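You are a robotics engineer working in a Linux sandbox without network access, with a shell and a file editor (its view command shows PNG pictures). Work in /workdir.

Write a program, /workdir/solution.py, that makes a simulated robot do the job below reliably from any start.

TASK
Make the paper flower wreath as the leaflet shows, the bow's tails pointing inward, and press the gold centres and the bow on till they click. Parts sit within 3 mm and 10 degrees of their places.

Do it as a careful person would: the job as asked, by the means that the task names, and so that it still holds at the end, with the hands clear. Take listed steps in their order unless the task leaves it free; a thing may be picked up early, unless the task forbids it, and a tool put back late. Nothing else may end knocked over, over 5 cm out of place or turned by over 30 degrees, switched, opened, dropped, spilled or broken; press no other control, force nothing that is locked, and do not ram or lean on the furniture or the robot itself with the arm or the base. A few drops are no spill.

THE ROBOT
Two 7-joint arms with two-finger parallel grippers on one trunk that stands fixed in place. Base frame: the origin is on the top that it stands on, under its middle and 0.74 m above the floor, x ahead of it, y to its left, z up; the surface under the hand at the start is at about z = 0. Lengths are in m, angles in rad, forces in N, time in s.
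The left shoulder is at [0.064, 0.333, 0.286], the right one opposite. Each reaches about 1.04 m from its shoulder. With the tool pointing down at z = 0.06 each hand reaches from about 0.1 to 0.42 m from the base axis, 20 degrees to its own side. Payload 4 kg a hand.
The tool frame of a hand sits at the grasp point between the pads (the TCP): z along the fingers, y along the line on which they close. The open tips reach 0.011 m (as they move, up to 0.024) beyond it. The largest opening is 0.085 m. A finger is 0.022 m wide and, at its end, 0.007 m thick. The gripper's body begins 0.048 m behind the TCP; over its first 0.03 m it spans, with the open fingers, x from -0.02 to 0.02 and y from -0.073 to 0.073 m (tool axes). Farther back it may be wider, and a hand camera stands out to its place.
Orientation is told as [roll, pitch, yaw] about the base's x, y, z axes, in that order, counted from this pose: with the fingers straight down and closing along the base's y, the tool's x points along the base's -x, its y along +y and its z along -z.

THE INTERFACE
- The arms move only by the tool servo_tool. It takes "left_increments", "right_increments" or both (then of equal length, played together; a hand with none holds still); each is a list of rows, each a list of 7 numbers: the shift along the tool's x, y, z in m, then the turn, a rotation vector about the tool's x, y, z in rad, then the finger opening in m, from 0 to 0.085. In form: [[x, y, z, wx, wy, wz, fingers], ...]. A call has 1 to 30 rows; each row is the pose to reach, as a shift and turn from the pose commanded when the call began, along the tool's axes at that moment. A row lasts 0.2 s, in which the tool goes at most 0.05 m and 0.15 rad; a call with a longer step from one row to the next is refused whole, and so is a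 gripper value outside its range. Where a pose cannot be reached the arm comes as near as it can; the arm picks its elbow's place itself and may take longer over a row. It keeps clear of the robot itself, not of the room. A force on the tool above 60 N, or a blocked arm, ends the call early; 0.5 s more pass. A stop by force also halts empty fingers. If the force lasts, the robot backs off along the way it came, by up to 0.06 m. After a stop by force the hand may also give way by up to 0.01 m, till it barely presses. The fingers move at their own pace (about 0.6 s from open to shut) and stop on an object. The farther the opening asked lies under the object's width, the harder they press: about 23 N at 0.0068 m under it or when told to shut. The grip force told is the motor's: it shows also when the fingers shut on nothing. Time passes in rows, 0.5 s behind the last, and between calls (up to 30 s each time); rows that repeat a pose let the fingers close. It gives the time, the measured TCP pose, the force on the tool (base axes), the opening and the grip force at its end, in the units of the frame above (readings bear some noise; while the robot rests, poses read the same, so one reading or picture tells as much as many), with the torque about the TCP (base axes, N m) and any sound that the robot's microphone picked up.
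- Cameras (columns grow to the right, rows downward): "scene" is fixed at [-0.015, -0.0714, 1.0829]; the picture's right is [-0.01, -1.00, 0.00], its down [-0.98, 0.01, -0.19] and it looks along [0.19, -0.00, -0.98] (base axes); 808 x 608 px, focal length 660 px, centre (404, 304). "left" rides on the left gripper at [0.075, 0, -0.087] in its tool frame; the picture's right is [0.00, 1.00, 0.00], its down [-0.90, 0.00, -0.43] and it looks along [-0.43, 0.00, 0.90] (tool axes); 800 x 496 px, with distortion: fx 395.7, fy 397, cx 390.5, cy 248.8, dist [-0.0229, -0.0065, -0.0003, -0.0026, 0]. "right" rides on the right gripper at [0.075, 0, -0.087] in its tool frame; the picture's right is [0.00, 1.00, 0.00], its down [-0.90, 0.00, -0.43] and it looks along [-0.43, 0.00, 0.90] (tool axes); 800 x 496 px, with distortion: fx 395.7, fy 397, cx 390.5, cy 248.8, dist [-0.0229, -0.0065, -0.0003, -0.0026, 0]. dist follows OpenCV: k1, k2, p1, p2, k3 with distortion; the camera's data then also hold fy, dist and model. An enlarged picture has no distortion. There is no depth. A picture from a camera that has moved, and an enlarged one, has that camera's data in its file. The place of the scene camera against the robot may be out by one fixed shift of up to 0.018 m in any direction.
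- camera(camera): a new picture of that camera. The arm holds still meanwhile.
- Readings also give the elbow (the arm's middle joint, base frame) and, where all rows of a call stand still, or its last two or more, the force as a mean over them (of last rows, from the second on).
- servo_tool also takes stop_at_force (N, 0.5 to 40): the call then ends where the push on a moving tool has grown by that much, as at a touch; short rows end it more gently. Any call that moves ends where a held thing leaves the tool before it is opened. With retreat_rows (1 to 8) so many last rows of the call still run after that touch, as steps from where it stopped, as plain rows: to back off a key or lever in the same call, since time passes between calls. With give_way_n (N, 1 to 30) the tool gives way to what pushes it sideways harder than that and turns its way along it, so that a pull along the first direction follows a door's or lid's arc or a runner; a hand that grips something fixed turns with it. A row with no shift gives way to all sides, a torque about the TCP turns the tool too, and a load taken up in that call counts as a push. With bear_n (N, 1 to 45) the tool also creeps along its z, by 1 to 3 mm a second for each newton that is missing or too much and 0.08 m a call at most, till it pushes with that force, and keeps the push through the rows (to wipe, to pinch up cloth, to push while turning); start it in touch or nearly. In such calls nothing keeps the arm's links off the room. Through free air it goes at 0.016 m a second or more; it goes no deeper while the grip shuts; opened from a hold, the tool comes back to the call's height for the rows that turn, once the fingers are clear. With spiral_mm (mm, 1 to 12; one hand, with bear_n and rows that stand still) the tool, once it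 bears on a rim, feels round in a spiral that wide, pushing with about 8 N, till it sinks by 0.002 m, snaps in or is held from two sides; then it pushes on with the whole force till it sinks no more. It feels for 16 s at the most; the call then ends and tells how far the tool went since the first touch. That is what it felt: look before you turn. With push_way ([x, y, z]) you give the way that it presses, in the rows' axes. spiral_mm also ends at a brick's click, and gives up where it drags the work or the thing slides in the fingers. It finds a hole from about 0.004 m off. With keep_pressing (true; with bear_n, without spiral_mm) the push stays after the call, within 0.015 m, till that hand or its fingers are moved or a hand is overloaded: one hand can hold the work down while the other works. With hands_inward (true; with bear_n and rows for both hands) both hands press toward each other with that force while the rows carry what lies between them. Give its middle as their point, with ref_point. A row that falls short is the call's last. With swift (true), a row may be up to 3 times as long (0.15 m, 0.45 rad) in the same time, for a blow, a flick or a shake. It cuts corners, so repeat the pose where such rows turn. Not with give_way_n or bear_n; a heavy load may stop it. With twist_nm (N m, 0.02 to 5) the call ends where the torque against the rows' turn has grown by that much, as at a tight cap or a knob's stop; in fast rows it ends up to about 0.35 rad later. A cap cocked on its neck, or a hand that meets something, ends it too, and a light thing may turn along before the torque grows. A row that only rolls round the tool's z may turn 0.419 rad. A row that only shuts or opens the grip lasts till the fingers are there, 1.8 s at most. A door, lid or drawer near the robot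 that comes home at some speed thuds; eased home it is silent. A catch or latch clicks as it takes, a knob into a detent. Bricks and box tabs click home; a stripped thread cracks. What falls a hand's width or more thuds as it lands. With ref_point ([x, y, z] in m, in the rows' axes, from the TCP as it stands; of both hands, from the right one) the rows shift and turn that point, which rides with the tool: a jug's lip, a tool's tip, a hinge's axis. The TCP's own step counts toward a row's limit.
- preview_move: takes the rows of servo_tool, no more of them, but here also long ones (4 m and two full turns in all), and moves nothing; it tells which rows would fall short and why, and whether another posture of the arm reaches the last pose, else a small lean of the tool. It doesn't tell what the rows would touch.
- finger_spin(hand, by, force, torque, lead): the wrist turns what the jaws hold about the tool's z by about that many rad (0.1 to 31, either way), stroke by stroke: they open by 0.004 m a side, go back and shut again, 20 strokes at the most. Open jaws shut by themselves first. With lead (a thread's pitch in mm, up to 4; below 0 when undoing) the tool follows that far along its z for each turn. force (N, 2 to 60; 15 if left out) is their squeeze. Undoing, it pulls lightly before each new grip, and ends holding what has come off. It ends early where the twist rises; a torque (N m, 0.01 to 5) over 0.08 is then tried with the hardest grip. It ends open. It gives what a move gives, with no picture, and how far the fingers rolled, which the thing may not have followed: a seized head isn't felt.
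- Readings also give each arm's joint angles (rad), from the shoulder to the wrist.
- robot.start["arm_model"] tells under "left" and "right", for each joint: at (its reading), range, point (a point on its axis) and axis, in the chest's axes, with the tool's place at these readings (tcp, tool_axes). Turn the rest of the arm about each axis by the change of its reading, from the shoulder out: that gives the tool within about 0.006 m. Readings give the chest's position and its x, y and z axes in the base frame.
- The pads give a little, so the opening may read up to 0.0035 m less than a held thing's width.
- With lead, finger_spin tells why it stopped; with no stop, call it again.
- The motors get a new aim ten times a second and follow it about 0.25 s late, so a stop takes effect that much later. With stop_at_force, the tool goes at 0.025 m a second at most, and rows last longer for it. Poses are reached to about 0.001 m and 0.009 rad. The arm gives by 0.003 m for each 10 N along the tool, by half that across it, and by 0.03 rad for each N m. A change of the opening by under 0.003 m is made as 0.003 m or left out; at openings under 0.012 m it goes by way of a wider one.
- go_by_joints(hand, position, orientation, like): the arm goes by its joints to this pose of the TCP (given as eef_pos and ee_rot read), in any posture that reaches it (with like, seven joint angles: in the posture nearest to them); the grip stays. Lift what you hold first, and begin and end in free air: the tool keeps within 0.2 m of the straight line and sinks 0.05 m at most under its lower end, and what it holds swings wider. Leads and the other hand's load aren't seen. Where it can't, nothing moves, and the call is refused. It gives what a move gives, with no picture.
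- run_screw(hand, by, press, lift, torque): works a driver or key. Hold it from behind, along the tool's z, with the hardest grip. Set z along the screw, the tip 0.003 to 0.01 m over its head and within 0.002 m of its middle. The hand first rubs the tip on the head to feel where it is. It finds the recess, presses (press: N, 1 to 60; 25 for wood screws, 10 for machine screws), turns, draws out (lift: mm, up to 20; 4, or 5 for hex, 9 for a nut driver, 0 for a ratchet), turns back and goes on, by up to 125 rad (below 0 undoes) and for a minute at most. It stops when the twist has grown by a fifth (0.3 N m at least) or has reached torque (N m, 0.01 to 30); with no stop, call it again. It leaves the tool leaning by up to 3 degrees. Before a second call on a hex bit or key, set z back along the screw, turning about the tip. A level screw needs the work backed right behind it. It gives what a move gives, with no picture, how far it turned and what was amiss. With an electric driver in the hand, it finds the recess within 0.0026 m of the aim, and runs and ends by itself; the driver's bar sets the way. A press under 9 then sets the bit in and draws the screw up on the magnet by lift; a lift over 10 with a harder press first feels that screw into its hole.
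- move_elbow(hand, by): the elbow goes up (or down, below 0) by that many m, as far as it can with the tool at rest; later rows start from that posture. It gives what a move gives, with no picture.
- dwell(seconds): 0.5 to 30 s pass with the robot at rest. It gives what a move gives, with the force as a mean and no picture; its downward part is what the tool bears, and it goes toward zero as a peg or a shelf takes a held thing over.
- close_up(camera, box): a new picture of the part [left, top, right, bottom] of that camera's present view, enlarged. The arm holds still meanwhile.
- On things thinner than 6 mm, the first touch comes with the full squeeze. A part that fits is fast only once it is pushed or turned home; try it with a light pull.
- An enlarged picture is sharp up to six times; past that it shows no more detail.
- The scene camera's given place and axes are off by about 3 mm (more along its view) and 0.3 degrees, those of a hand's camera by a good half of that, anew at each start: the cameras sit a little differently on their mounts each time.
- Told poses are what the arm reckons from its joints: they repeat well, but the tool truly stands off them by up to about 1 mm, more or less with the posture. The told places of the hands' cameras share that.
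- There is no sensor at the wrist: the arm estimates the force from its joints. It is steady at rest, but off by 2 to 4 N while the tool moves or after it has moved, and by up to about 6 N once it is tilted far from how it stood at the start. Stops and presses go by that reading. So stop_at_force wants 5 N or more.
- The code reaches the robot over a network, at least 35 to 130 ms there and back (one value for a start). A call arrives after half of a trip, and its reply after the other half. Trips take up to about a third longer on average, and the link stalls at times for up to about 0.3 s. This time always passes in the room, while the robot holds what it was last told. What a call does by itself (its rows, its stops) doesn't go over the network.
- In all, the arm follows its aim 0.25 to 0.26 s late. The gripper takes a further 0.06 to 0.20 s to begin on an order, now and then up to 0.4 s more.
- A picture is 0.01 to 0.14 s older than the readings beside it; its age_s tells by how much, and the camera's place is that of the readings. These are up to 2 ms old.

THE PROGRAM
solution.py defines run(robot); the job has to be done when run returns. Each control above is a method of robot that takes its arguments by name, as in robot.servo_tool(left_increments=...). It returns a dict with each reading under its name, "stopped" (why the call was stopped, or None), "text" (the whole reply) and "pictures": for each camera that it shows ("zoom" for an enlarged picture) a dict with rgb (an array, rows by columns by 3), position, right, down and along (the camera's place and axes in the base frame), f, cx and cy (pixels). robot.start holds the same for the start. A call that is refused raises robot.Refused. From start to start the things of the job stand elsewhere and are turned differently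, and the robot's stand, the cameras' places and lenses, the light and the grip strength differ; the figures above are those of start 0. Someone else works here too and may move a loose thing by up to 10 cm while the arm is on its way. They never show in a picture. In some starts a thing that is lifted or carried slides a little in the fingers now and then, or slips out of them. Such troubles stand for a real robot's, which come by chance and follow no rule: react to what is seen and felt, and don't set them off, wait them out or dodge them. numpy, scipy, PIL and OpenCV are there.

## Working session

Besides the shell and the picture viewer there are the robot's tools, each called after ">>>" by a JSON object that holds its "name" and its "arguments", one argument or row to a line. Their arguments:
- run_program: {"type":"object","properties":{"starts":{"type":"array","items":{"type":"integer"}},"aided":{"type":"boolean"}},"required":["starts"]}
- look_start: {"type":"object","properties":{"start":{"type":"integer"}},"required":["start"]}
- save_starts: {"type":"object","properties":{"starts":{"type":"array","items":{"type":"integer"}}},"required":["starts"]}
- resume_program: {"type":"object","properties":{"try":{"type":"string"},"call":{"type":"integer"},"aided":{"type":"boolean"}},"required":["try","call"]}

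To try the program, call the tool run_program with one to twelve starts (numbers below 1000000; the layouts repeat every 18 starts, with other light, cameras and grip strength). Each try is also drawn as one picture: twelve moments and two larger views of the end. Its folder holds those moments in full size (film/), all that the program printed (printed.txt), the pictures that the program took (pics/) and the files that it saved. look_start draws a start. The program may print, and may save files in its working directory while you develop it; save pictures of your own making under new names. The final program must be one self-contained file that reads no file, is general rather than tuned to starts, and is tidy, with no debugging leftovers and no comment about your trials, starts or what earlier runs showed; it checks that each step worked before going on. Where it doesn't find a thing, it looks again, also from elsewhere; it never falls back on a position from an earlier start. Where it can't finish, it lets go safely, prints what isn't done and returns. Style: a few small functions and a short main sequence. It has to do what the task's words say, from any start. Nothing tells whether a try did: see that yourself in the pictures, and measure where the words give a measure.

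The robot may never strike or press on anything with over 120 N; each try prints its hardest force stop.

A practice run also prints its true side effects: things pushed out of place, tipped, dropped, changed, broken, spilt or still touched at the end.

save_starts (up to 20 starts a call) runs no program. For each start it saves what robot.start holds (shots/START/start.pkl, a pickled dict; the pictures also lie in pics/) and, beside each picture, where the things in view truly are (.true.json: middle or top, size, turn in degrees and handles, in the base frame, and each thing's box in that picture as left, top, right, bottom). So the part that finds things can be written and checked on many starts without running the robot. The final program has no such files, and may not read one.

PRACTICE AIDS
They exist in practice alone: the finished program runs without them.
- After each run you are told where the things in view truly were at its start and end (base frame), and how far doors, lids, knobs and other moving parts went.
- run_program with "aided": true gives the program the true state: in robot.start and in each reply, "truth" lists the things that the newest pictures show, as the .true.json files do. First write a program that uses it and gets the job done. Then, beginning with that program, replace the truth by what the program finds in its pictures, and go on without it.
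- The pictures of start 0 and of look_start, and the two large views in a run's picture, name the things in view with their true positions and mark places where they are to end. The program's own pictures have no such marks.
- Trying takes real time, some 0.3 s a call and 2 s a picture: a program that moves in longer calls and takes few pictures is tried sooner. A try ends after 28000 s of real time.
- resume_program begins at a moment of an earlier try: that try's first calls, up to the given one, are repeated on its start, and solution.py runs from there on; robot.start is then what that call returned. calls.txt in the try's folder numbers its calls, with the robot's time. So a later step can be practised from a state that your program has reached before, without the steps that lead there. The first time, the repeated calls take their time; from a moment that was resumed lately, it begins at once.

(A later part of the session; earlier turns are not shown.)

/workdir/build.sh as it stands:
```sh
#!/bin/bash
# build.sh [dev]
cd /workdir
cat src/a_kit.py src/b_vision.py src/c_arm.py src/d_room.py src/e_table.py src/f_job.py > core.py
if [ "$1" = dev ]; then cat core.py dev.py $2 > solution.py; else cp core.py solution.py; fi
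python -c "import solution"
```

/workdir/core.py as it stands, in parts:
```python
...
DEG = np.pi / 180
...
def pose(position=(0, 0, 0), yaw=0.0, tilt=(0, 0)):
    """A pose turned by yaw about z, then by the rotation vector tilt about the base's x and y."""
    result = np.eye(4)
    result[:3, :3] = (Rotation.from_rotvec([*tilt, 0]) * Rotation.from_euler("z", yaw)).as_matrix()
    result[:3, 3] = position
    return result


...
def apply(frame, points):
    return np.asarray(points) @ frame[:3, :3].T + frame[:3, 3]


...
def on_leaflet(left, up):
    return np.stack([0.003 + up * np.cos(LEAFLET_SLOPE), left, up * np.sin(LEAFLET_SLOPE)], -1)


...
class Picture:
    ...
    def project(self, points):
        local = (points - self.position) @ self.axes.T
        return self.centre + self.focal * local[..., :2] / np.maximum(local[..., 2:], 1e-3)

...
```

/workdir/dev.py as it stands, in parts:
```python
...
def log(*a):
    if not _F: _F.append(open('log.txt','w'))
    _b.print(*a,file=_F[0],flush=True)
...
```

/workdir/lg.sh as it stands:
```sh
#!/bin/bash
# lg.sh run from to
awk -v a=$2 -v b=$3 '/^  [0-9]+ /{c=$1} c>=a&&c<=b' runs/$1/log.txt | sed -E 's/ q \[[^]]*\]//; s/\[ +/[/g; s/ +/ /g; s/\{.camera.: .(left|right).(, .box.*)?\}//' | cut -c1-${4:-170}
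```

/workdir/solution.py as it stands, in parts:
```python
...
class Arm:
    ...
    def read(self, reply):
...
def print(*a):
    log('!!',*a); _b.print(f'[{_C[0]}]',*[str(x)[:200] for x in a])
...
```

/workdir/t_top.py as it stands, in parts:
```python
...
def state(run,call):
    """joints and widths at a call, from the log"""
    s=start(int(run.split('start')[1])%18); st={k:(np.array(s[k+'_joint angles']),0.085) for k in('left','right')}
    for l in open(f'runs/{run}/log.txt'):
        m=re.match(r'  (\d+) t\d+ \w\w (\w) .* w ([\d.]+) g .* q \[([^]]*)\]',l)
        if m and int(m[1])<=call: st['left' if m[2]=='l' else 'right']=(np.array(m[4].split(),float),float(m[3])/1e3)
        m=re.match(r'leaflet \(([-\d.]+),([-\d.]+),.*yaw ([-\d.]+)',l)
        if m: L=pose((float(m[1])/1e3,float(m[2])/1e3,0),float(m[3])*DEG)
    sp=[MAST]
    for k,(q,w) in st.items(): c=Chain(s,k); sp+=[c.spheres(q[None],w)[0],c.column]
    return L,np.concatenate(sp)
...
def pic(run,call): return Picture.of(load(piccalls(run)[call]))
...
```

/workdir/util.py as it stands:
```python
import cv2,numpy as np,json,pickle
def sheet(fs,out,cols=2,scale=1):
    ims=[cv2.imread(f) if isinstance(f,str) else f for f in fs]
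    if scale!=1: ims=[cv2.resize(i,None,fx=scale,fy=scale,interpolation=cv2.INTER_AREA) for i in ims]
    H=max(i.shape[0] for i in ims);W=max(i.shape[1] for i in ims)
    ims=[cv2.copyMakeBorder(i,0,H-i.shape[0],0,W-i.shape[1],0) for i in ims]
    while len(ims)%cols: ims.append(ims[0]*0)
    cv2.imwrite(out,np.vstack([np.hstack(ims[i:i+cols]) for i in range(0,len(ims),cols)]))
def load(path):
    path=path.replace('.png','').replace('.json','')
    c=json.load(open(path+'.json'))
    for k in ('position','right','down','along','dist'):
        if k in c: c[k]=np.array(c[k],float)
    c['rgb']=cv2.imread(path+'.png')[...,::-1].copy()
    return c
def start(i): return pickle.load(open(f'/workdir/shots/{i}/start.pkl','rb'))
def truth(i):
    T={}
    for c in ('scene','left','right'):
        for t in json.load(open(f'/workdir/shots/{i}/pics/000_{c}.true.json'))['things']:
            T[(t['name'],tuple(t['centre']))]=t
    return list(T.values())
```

>>> {"name": "run_program", "arguments": {
  "starts": [36,37,38,39,40,41,42,43,44,45,46,47],
  "aided": true
}}

```text
start 36: the program ran to its end; ended at 498 s after 337 calls; force stops 0; side effects: none; picture: runs/031_start36/film.png
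truly, at the start (base frame, m): wreath ring middle [0.314, -0.079, 0.012], turned 179.0 degrees; leaf rosette middle [0.195, 0.174, 0.005], turned 9.0 degrees; large white flower middle [0.265, -0.426, 0.004], turned 17.0 degrees; small white flower middle [0.12, 0.1, 0.003], turned 106.0 degrees; leaf rosette middle [0.131, -0.099, 0.005], turned 125.0 degrees; large red flower middle [0.397, -0.293, 0.004], turned -167.0 degrees; small red flower middle [0.337, -0.494, 0.003], turned -157.0 degrees; leaf rosette middle [0.385, 0.172, 0.005], turned 138.0 degrees; large blue flower middle [0.36, -0.388, 0.004], turned 150.0 degrees; small blue flower middle [0.103, 0.003, 0.003], turned -93.0 degrees; gold flower centre middle [0.308, -0.252, 0.006], turned 145.0 degrees; purple paper bow middle [0.133, -0.242, 0.006], turned -108.0 degrees; wreath leaflet middle [0.58, -0.145, 0.133], turned -94.0 degrees; blue snowflake t-shirt middle [0.376, -0.796, 0.024], its own corners (two of the hem, then the upper outer ends) [[0.353, -0.781, 0.002], [0.298, -0.754, 0.003], [0.314, -0.738, 0.004], [0.444, -0.819, 0.001]], the middle of its top edge [0.342, -0.681, 0.002], 26% lying open
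truly, at the end (base frame, m): wreath ring middle [0.315, -0.08, 0.012], turned 179.0 degrees; leaf rosette middle [0.248, -0.055, 0.014], turned 0.0 degrees; large white flower middle [0.381, -0.056, 0.016], turned 91.0 degrees; small white flower middle [0.382, -0.056, 0.018], turned 59.0 degrees; leaf rosette middle [0.316, -0.009, 0.014], turned 180.0 degrees; large red flower middle [0.315, -0.008, 0.016], turned -90.0 degrees; small red flower middle [0.315, -0.009, 0.018], turned 0.0 degrees; leaf rosette middle [0.382, -0.057, 0.014], turned 120.0 degrees; large blue flower middle [0.248, -0.055, 0.016], turned -89.0 degrees; small blue flower middle [0.248, -0.055, 0.018], turned -60.0 degrees; gold flower centre middle [0.382, -0.056, 0.025], turned 109.0 degrees; gold flower centre middle [0.315, -0.009, 0.025], turned 146.0 degrees; gold flower centre middle [0.248, -0.055, 0.025], turned -175.0 degrees; purple paper bow middle [0.314, -0.142, 0.015], turned 180.0 degrees
[336] The wreath is done.
VERDICT 10 [1.6 2.  0. ]

start 37: the program ran to its end; ended at 574 s after 366 calls; force stops 0; side effects: none; picture: runs/031_start37/film.png
truly, at the start (base frame, m): wreath ring middle [0.32, -0.12, 0.012], turned -90.0 degrees; leaf rosette middle [0.131, -0.085, 0.005], turned 100.0 degrees; large white flower middle [0.075, -0.217, 0.004], turned -104.0 degrees; small white flower middle [0.486, 0.204, 0.003], turned 7.0 degrees; leaf rosette middle [0.464, -0.419, 0.005], turned 165.0 degrees; large red flower middle [0.4, -0.31, 0.004], turned 144.0 degrees; leaf rosette middle [0.155, 0.157, 0.005], turned -29.0 degrees; large blue flower middle [0.3, -0.37, 0.004], turned -88.0 degrees; small blue flower middle [0.332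, 0.19, 0.003], turned -18.0 degrees; gold flower centre middle [0.137, 0.012, 0.006], turned -137.0 degrees; gold flower centre middle [0.301, 0.056, 0.006], turned 156.0 degrees; gold flower centre middle [0.449, -0.133, 0.006], turned 77.0 degrees; purple paper bow middle [0.334, -0.485, 0.006], turned 23.0 degrees; wreath leaflet middle [0.58, -0.129, 0.133], turned -93.0 degrees
truly, at the end (base frame, m): wreath ring middle [0.321, -0.12, 0.012], turned -90.0 degrees; leaf rosette middle [0.296, -0.054, 0.014], turned 90.0 degrees; large white flower middle [0.296, -0.054, 0.016], turned -58.0 degrees; small white flower middle [0.296, -0.054, 0.018], turned -29.0 degrees; leaf rosette middle [0.297, -0.187, 0.014], turned -149.0 degrees; large red flower middle [0.249, -0.12, 0.016], turned -178.0 degrees; small red flower middle [0.249, -0.121, 0.018], turned 150.0 degrees; leaf rosette middle [0.25, -0.121, 0.014], turned -89.0 degrees; large blue flower middle [0.297, -0.187, 0.016], turned -58.0 degrees; small blue flower middle [0.296, -0.187, 0.018], turned -29.0 degrees; gold flower centre middle [0.25, -0.121, 0.025], turned -107.0 degrees; gold flower centre middle [0.296, -0.054, 0.025], turned 167.0 degrees; gold flower centre middle [0.297, -0.187, 0.025], turned 67.0 degrees; purple paper bow middle [0.383, -0.12, 0.015], turned -89.0 degrees
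[15] Trouble with the green leaf: it is not where it was seen.
[39] Trouble with the green leaf: it is not where it was seen.
[62] Trouble with the green leaf: it is not where it was seen.
[179] Trouble with the white small: it is not where it was seen.
[186] Trouble with the white small: the fingers did not close on it.
[190] Trouble with the white small: it is not where it was seen.
[235] Trouble with the blue small: it is not where it was seen.
[257] Trouble with the gold centre: it is not where it was seen.
[283] Trouble with the gold centre: it is not where it was seen.
[310] Trouble with the gold centre: it is not where it was seen.
[365] The wreath is done.
VERDICT 5 [0.8 2.  0. ]

start 38: the program ran to its end; ended at 521 s after 327 calls; force stops 0; side effects: none; picture: runs/031_start38/film.png
truly, at the start (base frame, m): wreath ring middle [0.222, 0.01, 0.012], turned -94.0 degrees; leaf rosette middle [0.335, 0.266, 0.005], turned 30.0 degrees; large white flower middle [0.254, -0.167, 0.004], turned 168.0 degrees; small white flower middle [0.317, 0.19, 0.003], turned 49.0 degrees; leaf rosette middle [0.009, -0.203, 0.005], turned -169.0 degrees; large red flower middle [0.095, 0.245, 0.004], turned -97.0 degrees; small red flower middle [0.189, -0.141, 0.003], turned 116.0 degrees; leaf rosette middle [0.257, 0.352, 0.005], turned -100.0 degrees; large blue flower middle [0.35, -0.185, 0.004], turned 70.0 degrees; small blue flower middle [0.24, 0.202, 0.003], turned -107.0 degrees; gold flower centre middle [0.192, 0.154, 0.006], turned -120.0 degrees; gold flower centre middle [0.177, 0.281, 0.006], turned -174.0 degrees; gold flower centre middle [0.376, -0.061, 0.006], turned -23.0 degrees; purple paper bow middle [0.233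, -0.248, 0.006], turned 107.0 degrees; wreath leaflet middle [0.505, 0.011, 0.133], turned -89.0 degrees
truly, at the end (base frame, m): wreath ring middle [0.222, 0.01, 0.012], turned -94.0 degrees; leaf rosette middle [0.202, 0.079, 0.014], turned 26.0 degrees; large white flower middle [0.202, 0.079, 0.016], turned 176.0 degrees; small white flower middle [0.202, 0.079, 0.018], turned 26.0 degrees; leaf rosette middle [0.151, 0.015, 0.014], turned 146.0 degrees; large red flower middle [0.151, 0.016, 0.016], turned -62.0 degrees; small red flower middle [0.151, 0.015, 0.018], turned 146.0 degrees; leaf rosette middle [0.193, -0.054, 0.014], turned -34.0 degrees; large blue flower middle [0.193, -0.054, 0.016], turned 117.0 degrees; small blue flower middle [0.192, -0.055, 0.018], turned -154.0 degrees; gold flower centre middle [0.202, 0.079, 0.025], turned -114.0 degrees; gold flower centre middle [0.193, -0.054, 0.025], turned 112.0 degrees; gold flower centre middle [0.151, 0.015, 0.025], turned -97.0 degrees; purple paper bow middle [0.284, 0.006, 0.015], turned -94.0 degrees
[326] The wreath is done.
VERDICT 13 [1.1 2.  0. ]

start 39: the program ran to its end; ended at 557 s after 349 calls; force stops 0; side effects: none; picture: runs/031_start39/film.png
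truly, at the start (base frame, m): wreath ring middle [0.285, 0.049, 0.012], turned -82.0 degrees; leaf rosette middle [0.276, 0.221, 0.005], turned -149.0 degrees; large white flower middle [0.114, -0.049, 0.004], turned 41.0 degrees; small white flower middle [0.416, 0.337, 0.003], turned 0.0 degrees; leaf rosette middle [0.202, -0.169, 0.005], turned -79.0 degrees; large red flower middle [0.175, 0.248, 0.004], turned 116.0 degrees; small red flower middle [0.339, -0.134, 0.003], turned 18.0 degrees; leaf rosette middle [0.262, 0.312, 0.005], turned 51.0 degrees; large blue flower middle [0.092, -0.201, 0.004], turned 101.0 degrees; small blue flower middle [0.361, 0.208, 0.003], turned 107.0 degrees; gold flower centre middle [0.352, 0.357, 0.006], turned -24.0 degrees; gold flower centre middle [0.369, 0.31, 0.006], turned 155.0 degrees; gold flower centre middle [0.359, -0.197, 0.006], turned 142.0 degrees; purple paper bow middle [0.087, 0.084, 0.006], turned -46.0 degrees; wreath leaflet middle [0.53, 0.096, 0.133], turned -90.0 degrees
truly, at the end (base frame, m): wreath ring middle [0.285, 0.049, 0.012], turned -82.0 degrees; leaf rosette middle [0.27, -0.02, 0.014], turned 157.0 degrees; large white flower middle [0.253, 0.112, 0.016], turned 68.0 degrees; small white flower middle [0.252, 0.112, 0.018], turned -83.0 degrees; leaf rosette middle [0.215, 0.04, 0.014], turned -82.0 degrees; large red flower middle [0.215, 0.04, 0.016], turned 68.0 degrees; small red flower middle [0.215, 0.04, 0.018], turned 37.0 degrees; leaf rosette middle [0.252, 0.112, 0.014], turned 97.0 degrees; large blue flower middle [0.27, -0.02, 0.016], turned 129.0 degrees; small blue flower middle [0.27, -0.02, 0.018], turned 97.0 degrees; gold flower centre middle [0.27, -0.02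, 0.025], turned -127.0 degrees; gold flower centre middle [0.252, 0.112, 0.025], turned 152.0 degrees; gold flower centre middle [0.215, 0.04, 0.025], turned -151.0 degrees; purple paper bow middle [0.347, 0.058, 0.015], turned -82.0 degrees; wreath leaflet middle [0.53, 0.096, 0.133], turned -90.0 degrees
[89] Trouble with the white large: it is not where it was seen.
[155] Trouble with the white small: it is not where it was seen.
[162] Trouble with the white small: the part left the fingers.
[233] Trouble with the gold centre: it is not where it was seen.
[322] Trouble with the purple bow: the fingers did not close on it.
[326] Trouble with the purple bow: it is not where it was seen.
[348] The wreath is done.
VERDICT 10 [1.4 1.  0. ]

start 40: the program ran to its end; ended at 500 s after 316 calls; force stops 0; side effects: none; picture: runs/031_start40/film.png
truly, at the start (base frame, m): wreath ring middle [0.262, -0.013, 0.012], turned -90.0 degrees; leaf rosette middle [0.318, 0.398, 0.005], turned 153.0 degrees; large white flower middle [0.402, -0.009, 0.004], turned -87.0 degrees; small white flower middle [0.405, 0.078, 0.003], turned -87.0 degrees; leaf rosette middle [0.072, -0.102, 0.005], turned -33.0 degrees; large red flower middle [0.334, 0.148, 0.004], turned 54.0 degrees; small red flower middle [0.311, -0.148, 0.003], turned -1.0 degrees; leaf rosette middle [0.193, 0.362, 0.005], turned 60.0 degrees; large blue flower middle [0.438, -0.255, 0.004], turned -149.0 degrees; small blue flower middle [0.04, 0.192, 0.003], turned 134.0 degrees; gold flower centre middle [0.251, 0.221, 0.006], turned -75.0 degrees; gold flower centre middle [0.132, 0.182, 0.006], turned 109.0 degrees; gold flower centre middle [0.356, -0.18, 0.006], turned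 100.0 degrees; purple paper bow middle [0.131, -0.214, 0.006], turned -133.0 degrees; wreath leaflet middle [0.551, 0.03, 0.133], turned -90.0 degrees
truly, at the end (base frame, m): wreath ring middle [0.262, -0.012, 0.012], turned -90.0 degrees; leaf rosette middle [0.238, -0.079, 0.014], turned 30.0 degrees; large white flower middle [0.238, 0.054, 0.016], turned -119.0 degrees; small white flower middle [0.238, 0.055, 0.018], turned -90.0 degrees; leaf rosette middle [0.238, 0.055, 0.014], turned -30.0 degrees; large red flower middle [0.192, -0.012, 0.016], turned 62.0 degrees; small red flower middle [0.191, -0.012, 0.018], turned -30.0 degrees; leaf rosette middle [0.191, -0.012, 0.014], turned -30.0 degrees; large blue flower middle [0.238, -0.079, 0.016], turned -119.0 degrees; small blue flower middle [0.238, -0.079, 0.018], turned 90.0 degrees; gold flower centre middle [0.191, -0.012, 0.025], turned -25.0 degrees; gold flower centre middle [0.238, 0.055, 0.025], turned 100.0 degrees; gold flower centre middle [0.238, -0.079, 0.025], turned 130.0 degrees; purple paper bow middle [0.324, -0.012, 0.015], turned -90.0 degrees
[237] Trouble with the gold centre: it is not where it was seen.
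[315] The wreath is done.
VERDICT 13 [1. 2. 0.]

start 41: the program ran to its end; ended at 495 s after 314 calls; force stops 0; side effects: none; picture: runs/031_start41/film.png
truly, at the start (base frame, m): wreath ring middle [0.347, -0.059, 0.012], turned -82.0 degrees; leaf rosette middle [0.163, 0.089, 0.005], turned 130.0 degrees; large white flower middle [0.041, -0.104, 0.004], turned -69.0 degrees; small white flower middle [0.562, 0.231, 0.003], turned -27.0 degrees; leaf rosette middle [0.24, -0.221, 0.005], turned 0.0 degrees; large red flower middle [0.266, 0.144, 0.004], turned -148.0 degrees; small red flower middle [0.177, -0.042, 0.003], turned -159.0 degrees; leaf rosette middle [0.416, 0.17, 0.005], turned -15.0 degrees; large blue flower middle [0.382, -0.237, 0.004], turned -175.0 degrees; small blue flower middle [0.381, 0.256, 0.003], turned 22.0 degrees; gold flower centre middle [0.188, 0.212, 0.006], turned -85.0 degrees; gold flower centre middle [0.254, 0.28, 0.006], turned -103.0 degrees; gold flower centre middle [0.365, 0.076, 0.006], turned 176.0 degrees; purple paper bow middle [0.08, -0.236, 0.006], turned -87.0 degrees; wreath leaflet middle [0.597, -0.048, 0.133], turned -91.0 degrees
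truly, at the end (base frame, m): wreath ring middle [0.346, -0.058, 0.012], turned -82.0 degrees; leaf rosette middle [0.313, 0.005, 0.014], turned 98.0 degrees; large white flower middle [0.313, 0.005, 0.016], turned -52.0 degrees; small white flower middle [0.313, 0.005, 0.018], turned -82.0 degrees; leaf rosette middle [0.275, -0.067, 0.014], turned 38.0 degrees; large red flower middle [0.276, -0.067, 0.016], turned -171.0 degrees; small red flower middle [0.275, -0.067, 0.018], turned -142.0 degrees; leaf rosette middle [0.331, -0.127, 0.014], turned -82.0 degrees; large blue flower middle [0.331, -0.127, 0.016], turned -172.0 degrees; small blue flower middle [0.331, -0.127, 0.018], turned -22.0 degrees; gold flower centre middle [0.275, -0.067, 0.025], turned -147.0 degrees; gold flower centre middle [0.331, -0.127, 0.025], turned 174.0 degrees; gold flower centre middle [0.313, 0.005, 0.025], turned 154.0 degrees; purple paper bow middle [0.408, -0.049, 0.015], turned -82.0 degrees
[313] The wreath is done.
VERDICT 13 [1.1 1.  0. ]

start 42: the program ran to its end; ended at 561 s after 361 calls; force stops 0; side effects: none; picture: runs/031_start42/film.png
truly, at the start (base frame, m): wreath ring middle [0.251, 0.191, 0.012], turned 126.0 degrees; leaf rosette middle [0.712, 0.212, 0.005], turned 173.0 degrees; large white flower middle [-0.001, 0.179, 0.004], turned 163.0 degrees; small white flower middle [0.632, 0.405, 0.003], turned -169.0 degrees; leaf rosette middle [0.227, -0.163, 0.005], turned -44.0 degrees; large red flower middle [0.575, 0.232, 0.004], turned 143.0 degrees; small red flower middle [0.335, 0.017, 0.003], turned 107.0 degrees; leaf rosette middle [0.511, 0.31, 0.005], turned -91.0 degrees; large blue flower middle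 [0.137, 0.041, 0.004], turned 135.0 degrees; small blue flower middle [0.385, 0.104, 0.003], turned 125.0 degrees; gold flower centre middle [0.371, 0.493, 0.006], turned -7.0 degrees; gold flower centre middle [0.464, 0.176, 0.006], turned 153.0 degrees; gold flower centre middle [0.458, 0.242, 0.006], turned 55.0 degrees; purple paper bow middle [0.254, -0.068, 0.006], turned 57.0 degrees; wreath leaflet middle [0.541, -0.02, 0.133], turned -134.0 degrees
truly, at the end (base frame, m): wreath ring middle [0.252, 0.191, 0.012], turned 126.0 degrees; leaf rosette middle [0.232, 0.259, 0.014], turned -174.0 degrees; large white flower middle [0.312, 0.151, 0.016], turned 97.0 degrees; small white flower middle [0.311, 0.152, 0.018], turned 126.0 degrees; leaf rosette middle [0.312, 0.151, 0.014], turned 7.0 degrees; large red flower middle [0.309, 0.233, 0.016], turned 98.0 degrees; small red flower middle [0.31, 0.233, 0.018], turned 126.0 degrees; leaf rosette middle [0.31, 0.233, 0.014], turned -114.0 degrees; large blue flower middle [0.232, 0.259, 0.016], turned 157.0 degrees; small blue flower middle [0.232, 0.259, 0.018], turned -173.0 degrees; gold flower centre middle [0.232, 0.259, 0.025], turned -38.0 degrees; gold flower centre middle [0.311, 0.152, 0.025], turned 21.0 degrees; purple paper bow middle [0.202, 0.154, 0.015], turned 126.0 degrees; wreath leaflet middle [0.541, -0.02, 0.133], turned -134.0 degrees
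[63] Trouble with the green leaf: it is not where it was seen.
[238] Trouble with the gold centre: it is not where it was seen.
[292] Trouble with the gold centre: it is not where it was seen.
[360] The wreath is done.
VERDICT 6 [1.2 1.  0. ]

start 43: the program ran to its end; ended at 533 s after 351 calls; force stops 0; side effects: none; picture: runs/031_start43/film.png
truly, at the start (base frame, m): wreath ring middle [0.31, -0.129, 0.012], turned -91.0 degrees; large white flower middle [0.444, -0.312, 0.004], turned 138.0 degrees; small white flower middle [0.334, 0.088, 0.003], turned 164.0 degrees; large red flower middle [0.296, 0.018, 0.004], turned -82.0 degrees; small red flower middle [0.225, -0.423, 0.003], turned -144.0 degrees; leaf rosette middle [0.105, 0.015, 0.005], turned 86.0 degrees; large blue flower middle [0.362, -0.307, 0.004], turned 58.0 degrees; gold flower centre middle [0.104, 0.149, 0.006], turned -89.0 degrees; gold flower centre middle [0.495, -0.405, 0.006], turned 35.0 degrees; purple paper bow middle [0.403, -0.431, 0.006], turned -40.0 degrees; wreath leaflet middle [0.602, -0.141, 0.133], turned -91.0 degrees; blue snowflake t-shirt middle [0.376, -0.796, 0.024], its own corners (two of the hem, then the upper outer ends) [[0.352, -0.781, 0.002], [0.298, -0.754, 0.003], [0.314, -0.738, 0.004], [0.444, -0.819, 0.001]], the middle of its top edge [0.342, -0.681, 0.002], 26% lying open
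truly, at the end (base frame, m): wreath ring middle [0.31, -0.129, 0.012], turned -91.0 degrees; leaf rosette middle [0.287, -0.062, 0.014], turned 89.0 degrees; large white flower middle [0.287, -0.062, 0.016], turned 179.0 degrees; small white flower middle [0.287, -0.062, 0.018], turned 149.0 degrees; leaf rosette middle [0.285, -0.195, 0.014], turned 89.0 degrees; large red flower middle [0.239, -0.128, 0.016], turned -60.0 degrees; small red flower middle [0.239, -0.128, 0.018], turned -30.0 degrees; leaf rosette middle [0.239, -0.128, 0.014], turned 89.0 degrees; large blue flower middle [0.284, -0.195, 0.016], turned 60.0 degrees; small blue flower middle [0.284, -0.195, 0.018], turned 149.0 degrees; gold flower centre middle [0.239, -0.128, 0.025], turned -139.0 degrees; gold flower centre middle [0.287, -0.062, 0.025], turned -161.0 degrees; gold flower centre middle [0.285, -0.195, 0.025], turned 45.0 degrees; purple paper bow middle [0.372, -0.13, 0.015], turned -91.0 degrees
[350] The wreath is done.
VERDICT 13 [0.6 1.  0. ]

start 44: the program ran to its end; ended at 540 s after 346 calls; force stops 0; side effects: none; picture: runs/031_start44/film.png
truly, at the start (base frame, m): wreath ring middle [0.33, -0.156, 0.012], turned -91.0 degrees; leaf rosette middle [0.484, 0.209, 0.005], turned -78.0 degrees; large white flower middle [0.214, -0.332, 0.004], turned -68.0 degrees; small white flower middle [0.367, 0.227, 0.003], turned -90.0 degrees; leaf rosette middle [0.123, -0.047, 0.005], turned 15.0 degrees; large red flower middle [0.437, 0.116, 0.004], turned 62.0 degrees; small red flower middle [0.141, -0.234, 0.003], turned 134.0 degrees; leaf rosette middle [0.297, 0.009, 0.005], turned -157.0 degrees; large blue flower middle [0.367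, -0.445, 0.004], turned 63.0 degrees; small blue flower middle [0.317, 0.143, 0.003], turned -15.0 degrees; gold flower centre middle [0.379, 0.024, 0.006], turned 74.0 degrees; gold flower centre middle [0.148, 0.048, 0.006], turned -21.0 degrees; gold flower centre middle [0.209, -0.451, 0.006], turned -31.0 degrees; purple paper bow middle [0.075, -0.17, 0.006], turned -8.0 degrees; wreath leaflet middle [0.604, -0.141, 0.133], turned -90.0 degrees
truly, at the end (base frame, m): wreath ring middle [0.33, -0.156, 0.012], turned -91.0 degrees; leaf rosette middle [0.305, -0.222, 0.014], turned -152.0 degrees; large white flower middle [0.308, -0.089, 0.016], turned 0.0 degrees; small white flower middle [0.308, -0.089, 0.018], turned -151.0 degrees; leaf rosette middle [0.259, -0.154, 0.014], turned 29.0 degrees; large red flower middle [0.26, -0.154, 0.016], turned -1.0 degrees; small red flower middle [0.259, -0.154, 0.018], turned 149.0 degrees; leaf rosette middle [0.308, -0.089, 0.014], turned -152.0 degrees; large blue flower middle [0.305, -0.222, 0.016], turned 119.0 degrees; small blue flower middle [0.304, -0.222, 0.018], turned -92.0 degrees; gold flower centre middle [0.308, -0.089, 0.025], turned 39.0 degrees; gold flower centre middle [0.259, -0.154, 0.025], turned -52.0 degrees; gold flower centre middle [0.305, -0.222, 0.025], turned 78.0 degrees; purple paper bow middle [0.393, -0.158, 0.015], turned -91.0 degrees
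[40] Trouble with the green leaf: the part left the fingers.
[164] Trouble with the white small: the part left the fingers.
[345] The wreath is done.
VERDICT 13 [1.4 1.  0. ]

start 45: the program ran to its end; ended at 497 s after 322 calls; force stops 0; side effects: none; picture: runs/031_start45/film.png
truly, at the start (base frame, m): wreath ring middle [0.27, -0.07, 0.012], turned -90.0 degrees; leaf rosette middle [0.159, 0.1, 0.005], turned 25.0 degrees; large white flower middle [0.321, -0.21, 0.004], turned 39.0 degrees; small white flower middle [0.415, -0.035, 0.003], turned -77.0 degrees; leaf rosette middle [0.109, -0.189, 0.005], turned 109.0 degrees; large red flower middle [0.298, 0.066, 0.004], turned 8.0 degrees; small red flower middle [0.138, -0.275, 0.003], turned 46.0 degrees; leaf rosette middle [0.32, 0.262, 0.005], turned -5.0 degrees; large blue flower middle [0.184, -0.382, 0.004], turned -92.0 degrees; small blue flower middle [0.006, 0.168, 0.003], turned 131.0 degrees; gold flower centre middle [0.44, 0.204, 0.006], turned 101.0 degrees; gold flower centre middle [0.435, -0.141, 0.006], turned -161.0 degrees; gold flower centre middle [0.347, -0.408, 0.006], turned 100.0 degrees; purple paper bow middle [0.314, -0.307, 0.006], turned 129.0 degrees; wreath leaflet middle [0.559, -0.04, 0.133], turned -91.0 degrees; blue snowflake t-shirt middle [0.326, -0.746, 0.024], its own corners (two of the hem, then the upper outer ends) [[0.302, -0.731, 0.002], [0.248, -0.704, 0.003], [0.264, -0.688, 0.004], [0.394, -0.769, 0.001]], the middle of its top edge [0.292, -0.631, 0.002], 26% lying open
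truly, at the end (base frame, m): wreath ring middle [0.269, -0.069, 0.012], turned -90.0 degrees; leaf rosette middle [0.245, -0.002, 0.014], turned 30.0 degrees; large white flower middle [0.245, -0.002, 0.016], turned 61.0 degrees; small white flower middle [0.245, -0.003, 0.018], turned -90.0 degrees; leaf rosette middle [0.198, -0.07, 0.014], turned 91.0 degrees; large red flower middle [0.199, -0.069, 0.016], turned 2.0 degrees; small red flower middle [0.198, -0.069, 0.018], turned 90.0 degrees; leaf rosette middle [0.245, -0.136, 0.014], turned -90.0 degrees; large blue flower middle [0.245, -0.136, 0.016], turned -59.0 degrees; small blue flower middle [0.245, -0.136, 0.018], turned 30.0 degrees; gold flower centre middle [0.198, -0.069, 0.025], turned 171.0 degrees; gold flower centre middle [0.245, -0.003, 0.025], turned -151.0 degrees; gold flower centre middle [0.245, -0.136, 0.025], turned 170.0 degrees; purple paper bow middle [0.332, -0.069, 0.015], turned -90.0 degrees
[216] Trouble with the gold centre: it is not where it was seen.
[321] The wreath is done.
VERDICT 13 [1. 2. 0.]

start 46: the program ran to its end; ended at 695 s after 419 calls; force stops 0; side effects: none; picture: runs/031_start46/film.png
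truly, at the start (base frame, m): wreath ring middle [0.37, 0.235, 0.012], turned -133.0 degrees; leaf rosette middle [0.426, 0.407, 0.005], turned 19.0 degrees; large white flower middle [0.199, 0.044, 0.004], turned -28.0 degrees; small white flower middle [0.514, 0.306, 0.003], turned 104.0 degrees; leaf rosette middle [0.18, 0.35, 0.005], turned -16.0 degrees; large red flower middle [0.589, 0.382, 0.004], turned 156.0 degrees; small red flower middle [0.167, 0.219, 0.003], turned -44.0 degrees; leaf rosette middle [0.368, 0.523, 0.005], turned -152.0 degrees; large blue flower middle [0.319, -0.105, 0.004], turned 88.0 degrees; small blue flower middle [0.688, 0.405, 0.003], turned -130.0 degrees; gold flower centre middle [0.205, 0.265, 0.006], turned 114.0 degrees; gold flower centre middle [0.601, 0.568, 0.006], turned 64.0 degrees; gold flower centre middle [0.079, 0.248, 0.006], turned 10.0 degrees; purple paper bow middle [0.281, -0.013, 0.006], turned 139.0 degrees; wreath leaflet middle [0.55, 0.072, 0.133], turned -134.0 degrees
truly, at the end (base frame, m): wreath ring middle [0.37, 0.235, 0.012], turned -134.0 degrees; leaf rosette middle [0.307, 0.204, 0.014], turned -73.0 degrees; large white flower middle [0.398, 0.3, 0.016], turned 77.0 degrees; small white flower middle [0.398, 0.3, 0.018], turned 106.0 degrees; leaf rosette middle [0.318, 0.284, 0.014], turned 46.0 degrees; large red flower middle [0.319, 0.284, 0.016], turned 138.0 degrees; small red flower middle [0.318, 0.284, 0.018], turned -13.0 degrees; leaf rosette middle [0.398, 0.3, 0.014], turned 166.0 degrees; large blue flower middle [0.306, 0.203, 0.016], turned 137.0 degrees; small blue flower middle [0.307, 0.203, 0.018], turned 166.0 degrees; gold flower centre middle [0.398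, 0.3, 0.025], turned 141.0 degrees; gold flower centre middle [0.306, 0.203, 0.025], turned 30.0 degrees; gold flower centre middle [0.318, 0.284, 0.025], turned 37.0 degrees; purple paper bow middle [0.415, 0.192, 0.015], turned -134.0 degrees
[21] Trouble with the green leaf: the part left the fingers.
[283] Trouble with the gold centre: it is not where it was seen.
[418] The wreath is done.
VERDICT 13 [1.2 2.  0. ]

start 47: the program ran to its end; ended at 562 s after 360 calls; force stops 0; side effects: none; picture: runs/031_start47/film.png
truly, at the start (base frame, m): wreath ring middle [0.334, -0.113, 0.012], turned -82.0 degrees; leaf rosette middle [0.395, 0.132, 0.005], turned 24.0 degrees; large white flower middle [0.404, -0.464, 0.004], turned 71.0 degrees; small white flower middle [0.312, 0.198, 0.003], turned 93.0 degrees; leaf rosette middle [0.137, -0.439, 0.005], turned 74.0 degrees; large red flower middle [0.145, -0.028, 0.004], turned 42.0 degrees; small red flower middle [0.155, -0.315, 0.003], turned -173.0 degrees; leaf rosette middle [0.546, 0.2, 0.005], turned -123.0 degrees; large blue flower middle [0.166, -0.182, 0.004], turned 150.0 degrees; small blue flower middle [0.31, 0.055, 0.003], turned 58.0 degrees; gold flower centre middle [0.401, 0.023, 0.006], turned 72.0 degrees; gold flower centre middle [0.255, -0.28, 0.006], turned 148.0 degrees; purple paper bow middle [0.338, -0.378, 0.006], turned 168.0 degrees; wreath leaflet middle [0.571, -0.18, 0.133], turned -91.0 degrees; blue snowflake t-shirt middle [0.376, -0.796, 0.024], its own corners (two of the hem, then the upper outer ends) [[0.353, -0.781, 0.002], [0.298, -0.754, 0.003], [0.314, -0.738, 0.004], [0.444, -0.819, 0.001]], the middle of its top edge [0.342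, -0.681, 0.002], 26% lying open
truly, at the end (base frame, m): wreath ring middle [0.333, -0.114, 0.012], turned -82.0 degrees; leaf rosette middle [0.3, -0.052, 0.014], turned -22.0 degrees; large white flower middle [0.3, -0.052, 0.016], turned 129.0 degrees; small white flower middle [0.3, -0.052, 0.018], turned 38.0 degrees; leaf rosette middle [0.263, -0.124, 0.014], turned -142.0 degrees; large red flower middle [0.263, -0.124, 0.016], turned 69.0 degrees; small red flower middle [0.263, -0.124, 0.018], turned 158.0 degrees; leaf rosette middle [0.318, -0.184, 0.014], turned 158.0 degrees; large blue flower middle [0.318, -0.184, 0.016], turned -172.0 degrees; small blue flower middle [0.318, -0.184, 0.018], turned 38.0 degrees; gold flower centre middle [0.3, -0.051, 0.025], turned 48.0 degrees; gold flower centre middle [0.263, -0.124, 0.025], turned -145.0 degrees; gold flower centre middle [0.318, -0.184, 0.025], turned 166.0 degrees; purple paper bow middle [0.395, -0.106, 0.015], turned -82.0 degrees
[112] Trouble with the white large: it is not where it was seen.
[359] The wreath is done.
VERDICT 13 [0.9 1.  0. ]
```

View /workdir/runs/031_start42/film.png

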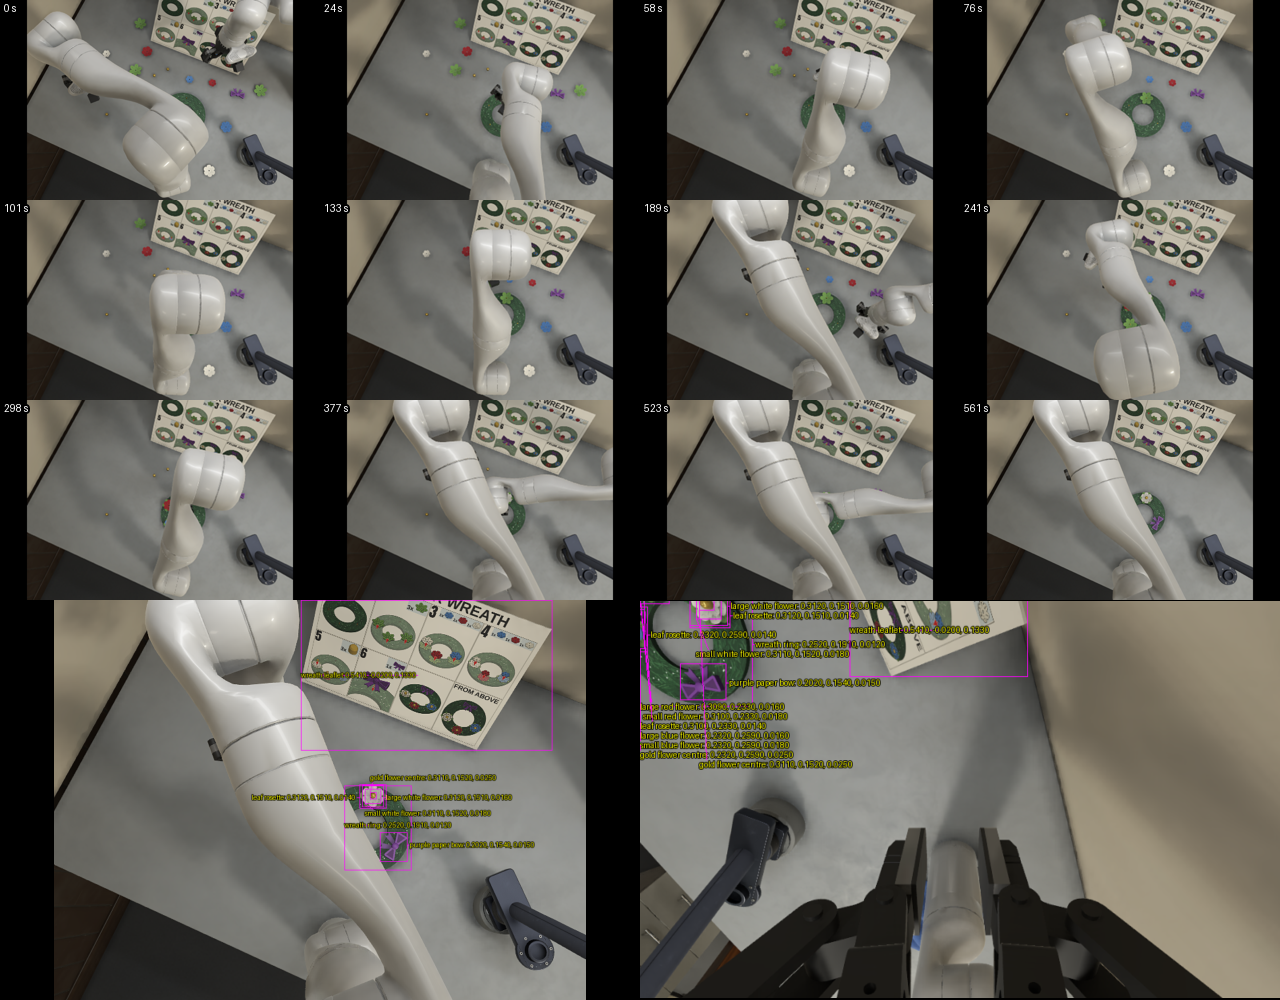

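```bash
cd /workdir; grep -c snap runs/031*/log.txt; for r in 37 39 40 42; do grep -m1 ring runs/031_start$r/log.txt; done; ./lg.sh 031_start37 1 16 150 | cut -c1-150 | grep -v "^ rough" | head -40
```

```text
runs/031_start36/log.txt:4
runs/031_start37/log.txt:4
runs/031_start38/log.txt:4
runs/031_start39/log.txt:4
runs/031_start40/log.txt:4
runs/031_start41/log.txt:4
runs/031_start42/log.txt:4
runs/031_start43/log.txt:4
runs/031_start44/log.txt:4
runs/031_start45/log.txt:4
runs/031_start46/log.txt:4
runs/031_start47/log.txt:4
    ring (321.5,-119.0,0.0) yaw -89.5 tilt 0.0 0.9254571
    ring (286.0,48.5,0.0) yaw -82.5 tilt 0.0 0.93905365
    ring (261.3,-13.3,0.0) yaw -90.0 tilt 0.0 0.9591987
    ring (250.9,191.4,0.0) yaw 126.5 tilt 0.0 0.9406712
 1 t11 go l [358.8 302.4 419.9] [-0.1 0.1 174.9] w 85.2 g 0.1 F [1.2, 0.1, 1.7] 
 2 t15 go r [417.1 -363.5 358.3] [-5.3 -8.1 -98.2] w 85.2 g 0.2 F [1.0, 0.2, -0.8] 
 3 t20 go r [342.3 -431.6 420.1] [0.1 0.1 160. ] w 85.2 g 0.1 F [0.0, -1.8, -1.2] 
 4 camera {'camera': 'scene'}
 5 t23 go l [299.6 -0.1 239.9] [0.1 -0.2 90.2] w 85.2 g 0.1 F [2.1, 1.1, 2.0] 
 way left cost 0.3 clear [219.221 69.522 192.549] 
 6 camera 
 7 t26 go l [322. -117.7 234.7] [0.1 -0.1 89.8] w 85.2 g 0.0 F [-1.0, 1.5, -0.3] 
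 way left cost 0.1 clear [192.1 82.365 162.921] 
 8 camera 
 9 close_up 
 ring (321.5,-119.0,0.0) yaw -89.5 tilt 0.0 0.9254571
 10 t30 go l [358.8 302.9 420.1] [0.1 0.1 174.8] w 85.2 g 0.1 F [0.3, 1.1, 1.4] 
 11 camera {'camera': 'scene'}
leaflet (486.0,-123.0,0.0) yaw -3.0 tilt 0.0 1.1058203
=== STEP ('leaf', 'green', 'white') ['rela407,-297', 'pubo339,-463', 'blsm337,203', 'blla307,-357', 'grle472,-405', 'grle160,169', 'grle137,-73', 'goc
 12 t35 se l [359. 302.6 419.9] [0.1 0. 175.3] w 61.2 g 0.0 F [0.2, 1.6, 2.0] 
 13 t38 go l [353.6 62.8 248.1] [-0.5 0.4 167.2] w 61.2 g 0.0 F [1.2, 2.4, 1.7] 
 14 t40 go l [136.4 -72.9 75. ] [0.1 0. 159.1] w 61.2 g 0.0 F [1.2, 2.7, 0.2] 
 way left cost 0.7 clear [266.185 89.192 35.545] width 0.0507 direct True
 15 camera 
!! Trouble with the green leaf: it is not where it was seen.
 16 t42 go l [131.9 -84.6 74.8] [0.1 0. 161.8] w 61.2 g 0.0 F [-0.9, 1.3, 1.6] 
 way left cost 0.1 clear [269.337 90.198 38.879] width 0.0507 direct True
```

```bash
cd /workdir; rm -rf src_bak3; cp -r src src_bak3; ./build.sh; wc -l solution.py; python -m pyflakes solution.py 2>&1 | head; awk 'length>100' solution.py | wc -l; awk 'length>110{print FILENAME":"FNR": "$0}' src/*.py; python - <<'E'
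import ast,re
s=open('solution.py').read(); t=ast.parse(s)
names=[n.name for n in ast.walk(t) if isinstance(n,(ast.FunctionDef,ast.ClassDef))]
names+=[x.id for n in t.body if isinstance(n,ast.Assign) for x in ast.walk(n) if isinstance(x,ast.Name) and isinstance(x.ctx,ast.Store)]
names+=[x.attr for x in ast.walk(t) if isinstance(x,ast.Attribute) and isinstance(x.ctx,ast.Store)]
print([n for n in set(names) if len(re.findall(r'\b'+n+r'\b',s))<2])
print(sorted(((n.end_lineno-n.lineno+1,n.name) for n in ast.walk(t) if isinstance(n,ast.FunctionDef)),reverse=True)[:14])
print([n.name for n in ast.walk(t) if isinstance(n,ast.FunctionDef) and not ast.get_docstring(n) and n.end_lineno-n.lineno>4])
E
```

```text
1465 solution.py
python3.13: No module named pyflakes
79
src/a_kit.py:60:     return pose(frame[:3, 3], yaw_of(frame), share * tilt_of(frame) * unit(np.array([-frame[1, 2], frame[0, 2]])))
src/a_kit.py:189:                  Grip([180], 0.0125, 0.002, FIRM, ANY_LEAN), Grip(ANY_YAW, 0.015, 0.002, FIRM, [0], **CRAMPED))
src/c_arm.py:23:     return np.array(list(product(np.linspace(-PAD_HALF, PAD_HALF, 5), [*across, *-across], [tip_reach(opening)])))
src/c_arm.py:119:         for joint, above, wide, radius in ((5, 3, 0.022, 0.044), (3, 1, 0.026, 0.053), (1, None, 0.026, 0.053)):
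src/c_arm.py:127:         return np.concatenate([middles, np.broadcast_to(np.array(radii)[:, None], (*middles.shape[:2], 1))], 2)
src/d_room.py:98:             line = np.linspace(*ends, 2 + int(np.abs(np.diff(ends, axis=0) * (25, 25, 25, 25, 15, 15, 8)).max()))
src/e_table.py:23:         """Measures it in an enlarged picture, upright or in one of the other lies; gives 0 if it doesn't show."""
src/e_table.py:64:             known = any((part.kind, part.colour) == (kind, colour) and length((part.place - place)[:2]) < 0.012
src/e_table.py:74:         self.parts = [other for other in self.parts if length((other.place - part.place)[:2]) > 0.018] + [part]
src/e_table.py:137:                  for place, slant in product(windows, SLANTS if shape.upright.marks is not None else SLANTS[:1])]
src/e_table.py:138:         finds = sorted((find for find in finds if plausible(find[0][:3, 3], tinted)), key=lambda find: -find[1])
src/e_table.py:197:         heights = [RING_TOP * (np.abs(distance(self.ring[:3, 3]) - PEG_CIRCLE) < RING_OUTER - PEG_CIRCLE + MM)]
src/e_table.py:198:         heights += [height * (distance(peg_tip(self.ring, peg)) < 0.0035) for peg, (_, height) in PEGS.items()]
src/e_table.py:207:         """Puts a part, whose height no picture tells, where the line of sight meets the wreath or the table."""
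src/f_job.py:22:     for yaw in yaw_of(table.ring) + shape.yaw + np.arange(0, 2 * np.pi - 0.01, shape.upright.period or 20 * DEG):
src/f_job.py:29:     """The tool's pose for a grip that follows a share of the part's slant, and what its lack of room costs."""
src/f_job.py:33:     tool = shifted(frame @ grasp_pose(grip, yaw, lean), z=(apply(part.frame, sides) - apply(frame, sides))[:, 2].min())
src/f_job.py:56:                 options.append((cost, [at_hover(tool), tool], (grip, np.linalg.inv(part.frame) @ tool, direct)))
src/f_job.py:118:     options = [(0, [pose(spots[k], yaw * DEG) @ grasp], k) for k in np.flatnonzero(usable) for yaw in (0, 180)]
src/f_job.py:230:     tools = [pose((*part.place[:2], part.place[2] + tip_reach(opening)), yaw) @ FINGERS_DOWN for yaw in ALL_ROUND]
src/f_job.py:253:     if not shape.clicks and not part.fallen and length(off_peg) < 0.004 and part.place[2] < shape.seat + 0.003:
['run', 'CAMERA']
[(35, 'top_view'), (29, 'route'), (27, 'flower_lies'), (26, 'search_wreath'), (24, 'match'), (24, 'find_leaflet'), (22, 'find'), (21, 'set_down'), (21, 'refine'), (20, 'put_on'), (20, 'get_bearings'), (19, 'ways_of'), (19, 'grasping_ways'), (18, 'thread')]
['pick_up', 'run', 'slanted', 'of', '__init__', '__init__', 'read', '__init__', 'ways_of', '__init__']
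```

```bash
cd /workdir; cat > t_lf.py <<'E'
from t_top import *
ims=[]
for run in sorted(d[5:] for d in glob.glob('runs/031*')+glob.glob('runs/030*')+glob.glob('runs/01[0-9]*_start1[4-7]')):
    try: L=open(f'runs/{run}/log.txt').read()
    except: continue
    m=re.findall(r'leaflet \(([-\d.]+),([-\d.]+),.*yaw ([-\d.]+)',L); cs=re.findall(r"  (\d+) camera \{'camera': 'scene'",L)
    if not m or len(cs)<2: continue
    m=m[-1]; F=pose((float(m[0])/1e3,float(m[1])/1e3,0),float(m[2])*DEG); p=pic(run,int(cs[1]))
    l,u=np.meshgrid(np.linspace(-0.085,-0.215,150),np.linspace(0.14,0.0,150))
    im=cv2.remap(np.clip(np.exp(p.log)-8,0,255).astype(np.uint8)[...,::-1].copy(),p.project(apply(F,on_leaflet(l,u))).astype(np.float32),None,cv2.INTER_CUBIC)
    cv2.putText(im,run[9:],(3,14),0,0.5,(0,0,255)); ims.append(im)
sheet(ims[-24:],'v/a.png',8)
E
python t_lf.py
```

```text
(no output)
```

View /workdir/v/a.png

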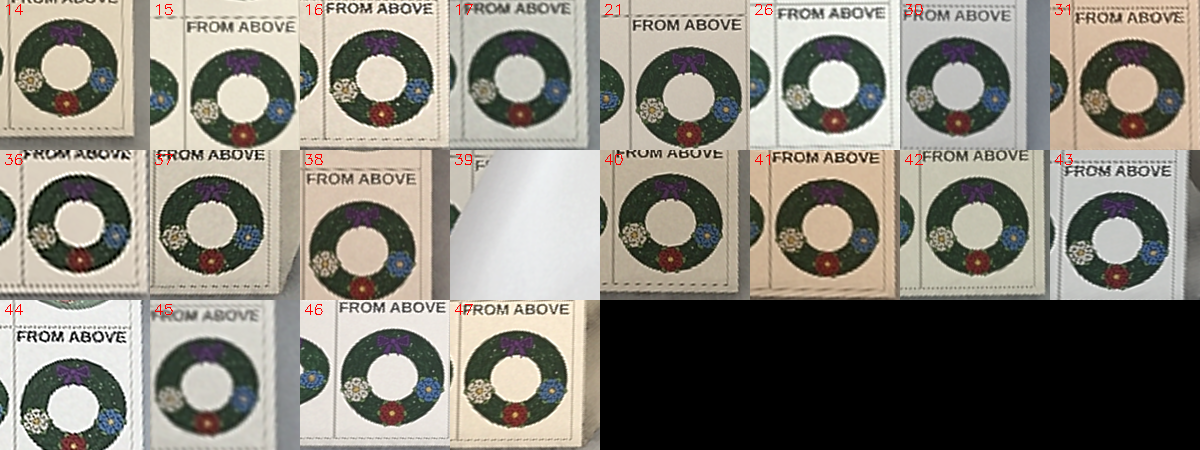

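```bash
cd /workdir; for d in runs/031* runs/030_start21; do echo $d $(grep '^leaflet' $d/log.txt | sed 's/ tilt 0.0//; s/,0.0)/)/' | cut -c9-42); done; ./lg.sh 031_start39 1 13 110 | grep -v rough
```

```text
runs/031_start36 (486.0,-141.0) yaw -5.0 1.1865735 (483.0,-138.0) yaw -4.0 1.4037106
runs/031_start37 (486.0,-123.0) yaw -3.0 1.0890982 (486.0,-123.0) yaw -3.0 1.1058203
runs/031_start38 (411.0,9.0) yaw 1.0 0.9247122 (411.0,9.0) yaw 1.0 1.6362777
runs/031_start39 (435.0,93.0) yaw 0.0 1.1006207 (435.0,93.0) yaw 0.0 1.0298252
runs/031_start40 (459.0,30.0) yaw 0.0 0.92734045 (456.0,27.0) yaw 0.0 1.2837294
runs/031_start41 (501.0,-48.0) yaw -1.0 1.0971463 (501.0,-48.0) yaw 0.0 1.3364131
runs/031_start42 (471.0,39.0) yaw -45.0 0.68563396 (471.0,39.0) yaw -45.0 0.848927
runs/031_start43 (507.0,-138.0) yaw -1.0 0.79726064 (507.0,-138.0) yaw -1.0 0.81443334
runs/031_start44 (507.0,-144.0) yaw 0.0 0.45703244 (507.0,-144.0) yaw 0.0 1.1266248
runs/031_start45 (462.0,-36.0) yaw -1.0 0.61901605 (465.0,-39.0) yaw -1.0 1.0958594
runs/031_start46 (477.0,126.0) yaw -44.0 0.7480665 (483.0,138.0) yaw -44.0 1.1462277
runs/031_start47 (471.0,-177.0) yaw -2.0 1.102546 (471.0,-180.0) yaw -2.0 1.1040839
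runs/030_start21 (435.0,96.0) yaw 0.0 0.879114 (435.0,96.0) yaw 0.0 1.5802002
 1 t8 go l [395.5 326.3 336. ] [10. -9. 88.1] w 85.1 g 0.0 F [-1.8, 1.0, 0.1] 
 2 t12 go l [360.5 328.8 420. ] [0.1 0.1 -179.8] w 85.1 g 0.1 F [0.2, 0.8, -0.7] 
 3 t20 go r [360.2 -328.2 419.7] [0.2 0.2 179.9] w 85.1 g 0.1 F [-0.8, -0.3, -1.4] 
 4 camera {'camera': 'scene'}
 5 t24 go r [300.1 0.6 240. ] [-0.2 0. -90.2] w 85.1 g 0.1 F [0.6, -1.9, -0.6] 
 way right cost 0.3 clear [168.912 70.257 174.161] 
 6 camera 
 7 t26 go r [285.5 50.3 234.8] [-0.2 0. -90.3] w 85.1 g 0.1 F [2.6, -0.5, -0.5] 
 way right cost 0.0 clear [178.829 75.41 132.404] 
 8 camera 
 9 close_up 
 ring (286.0,48.5,0.0) yaw -82.5 tilt 0.0 0.93905365
 10 t30 go r [360. -328.4 420. ] [-0.1 -0.2 180. ] w 85.1 g 0.1 F [0.9, -0.3, -0.7] 
 11 camera {'camera': 'scene'}
leaflet (435.0,93.0,0.0) yaw 0.0 tilt 0.0 1.0298252
=== STEP ('leaf', 'green', 'white') ['grle255,301', 'goce362,300', 'goce345,347', 'whsm409,327']
 12 t35 se r [359.9 -328.4 420. ] [0. -0.2 -179.9] w 61.1 g 0.0 F [0.7, -0.4, -0.5] 
 13 t38 go r [405.9 -60.3 285.1] [1.2 -0.1 -153.2] w 61.1 g 0.1 F [-0.1, -0.5, -1.6] 
```

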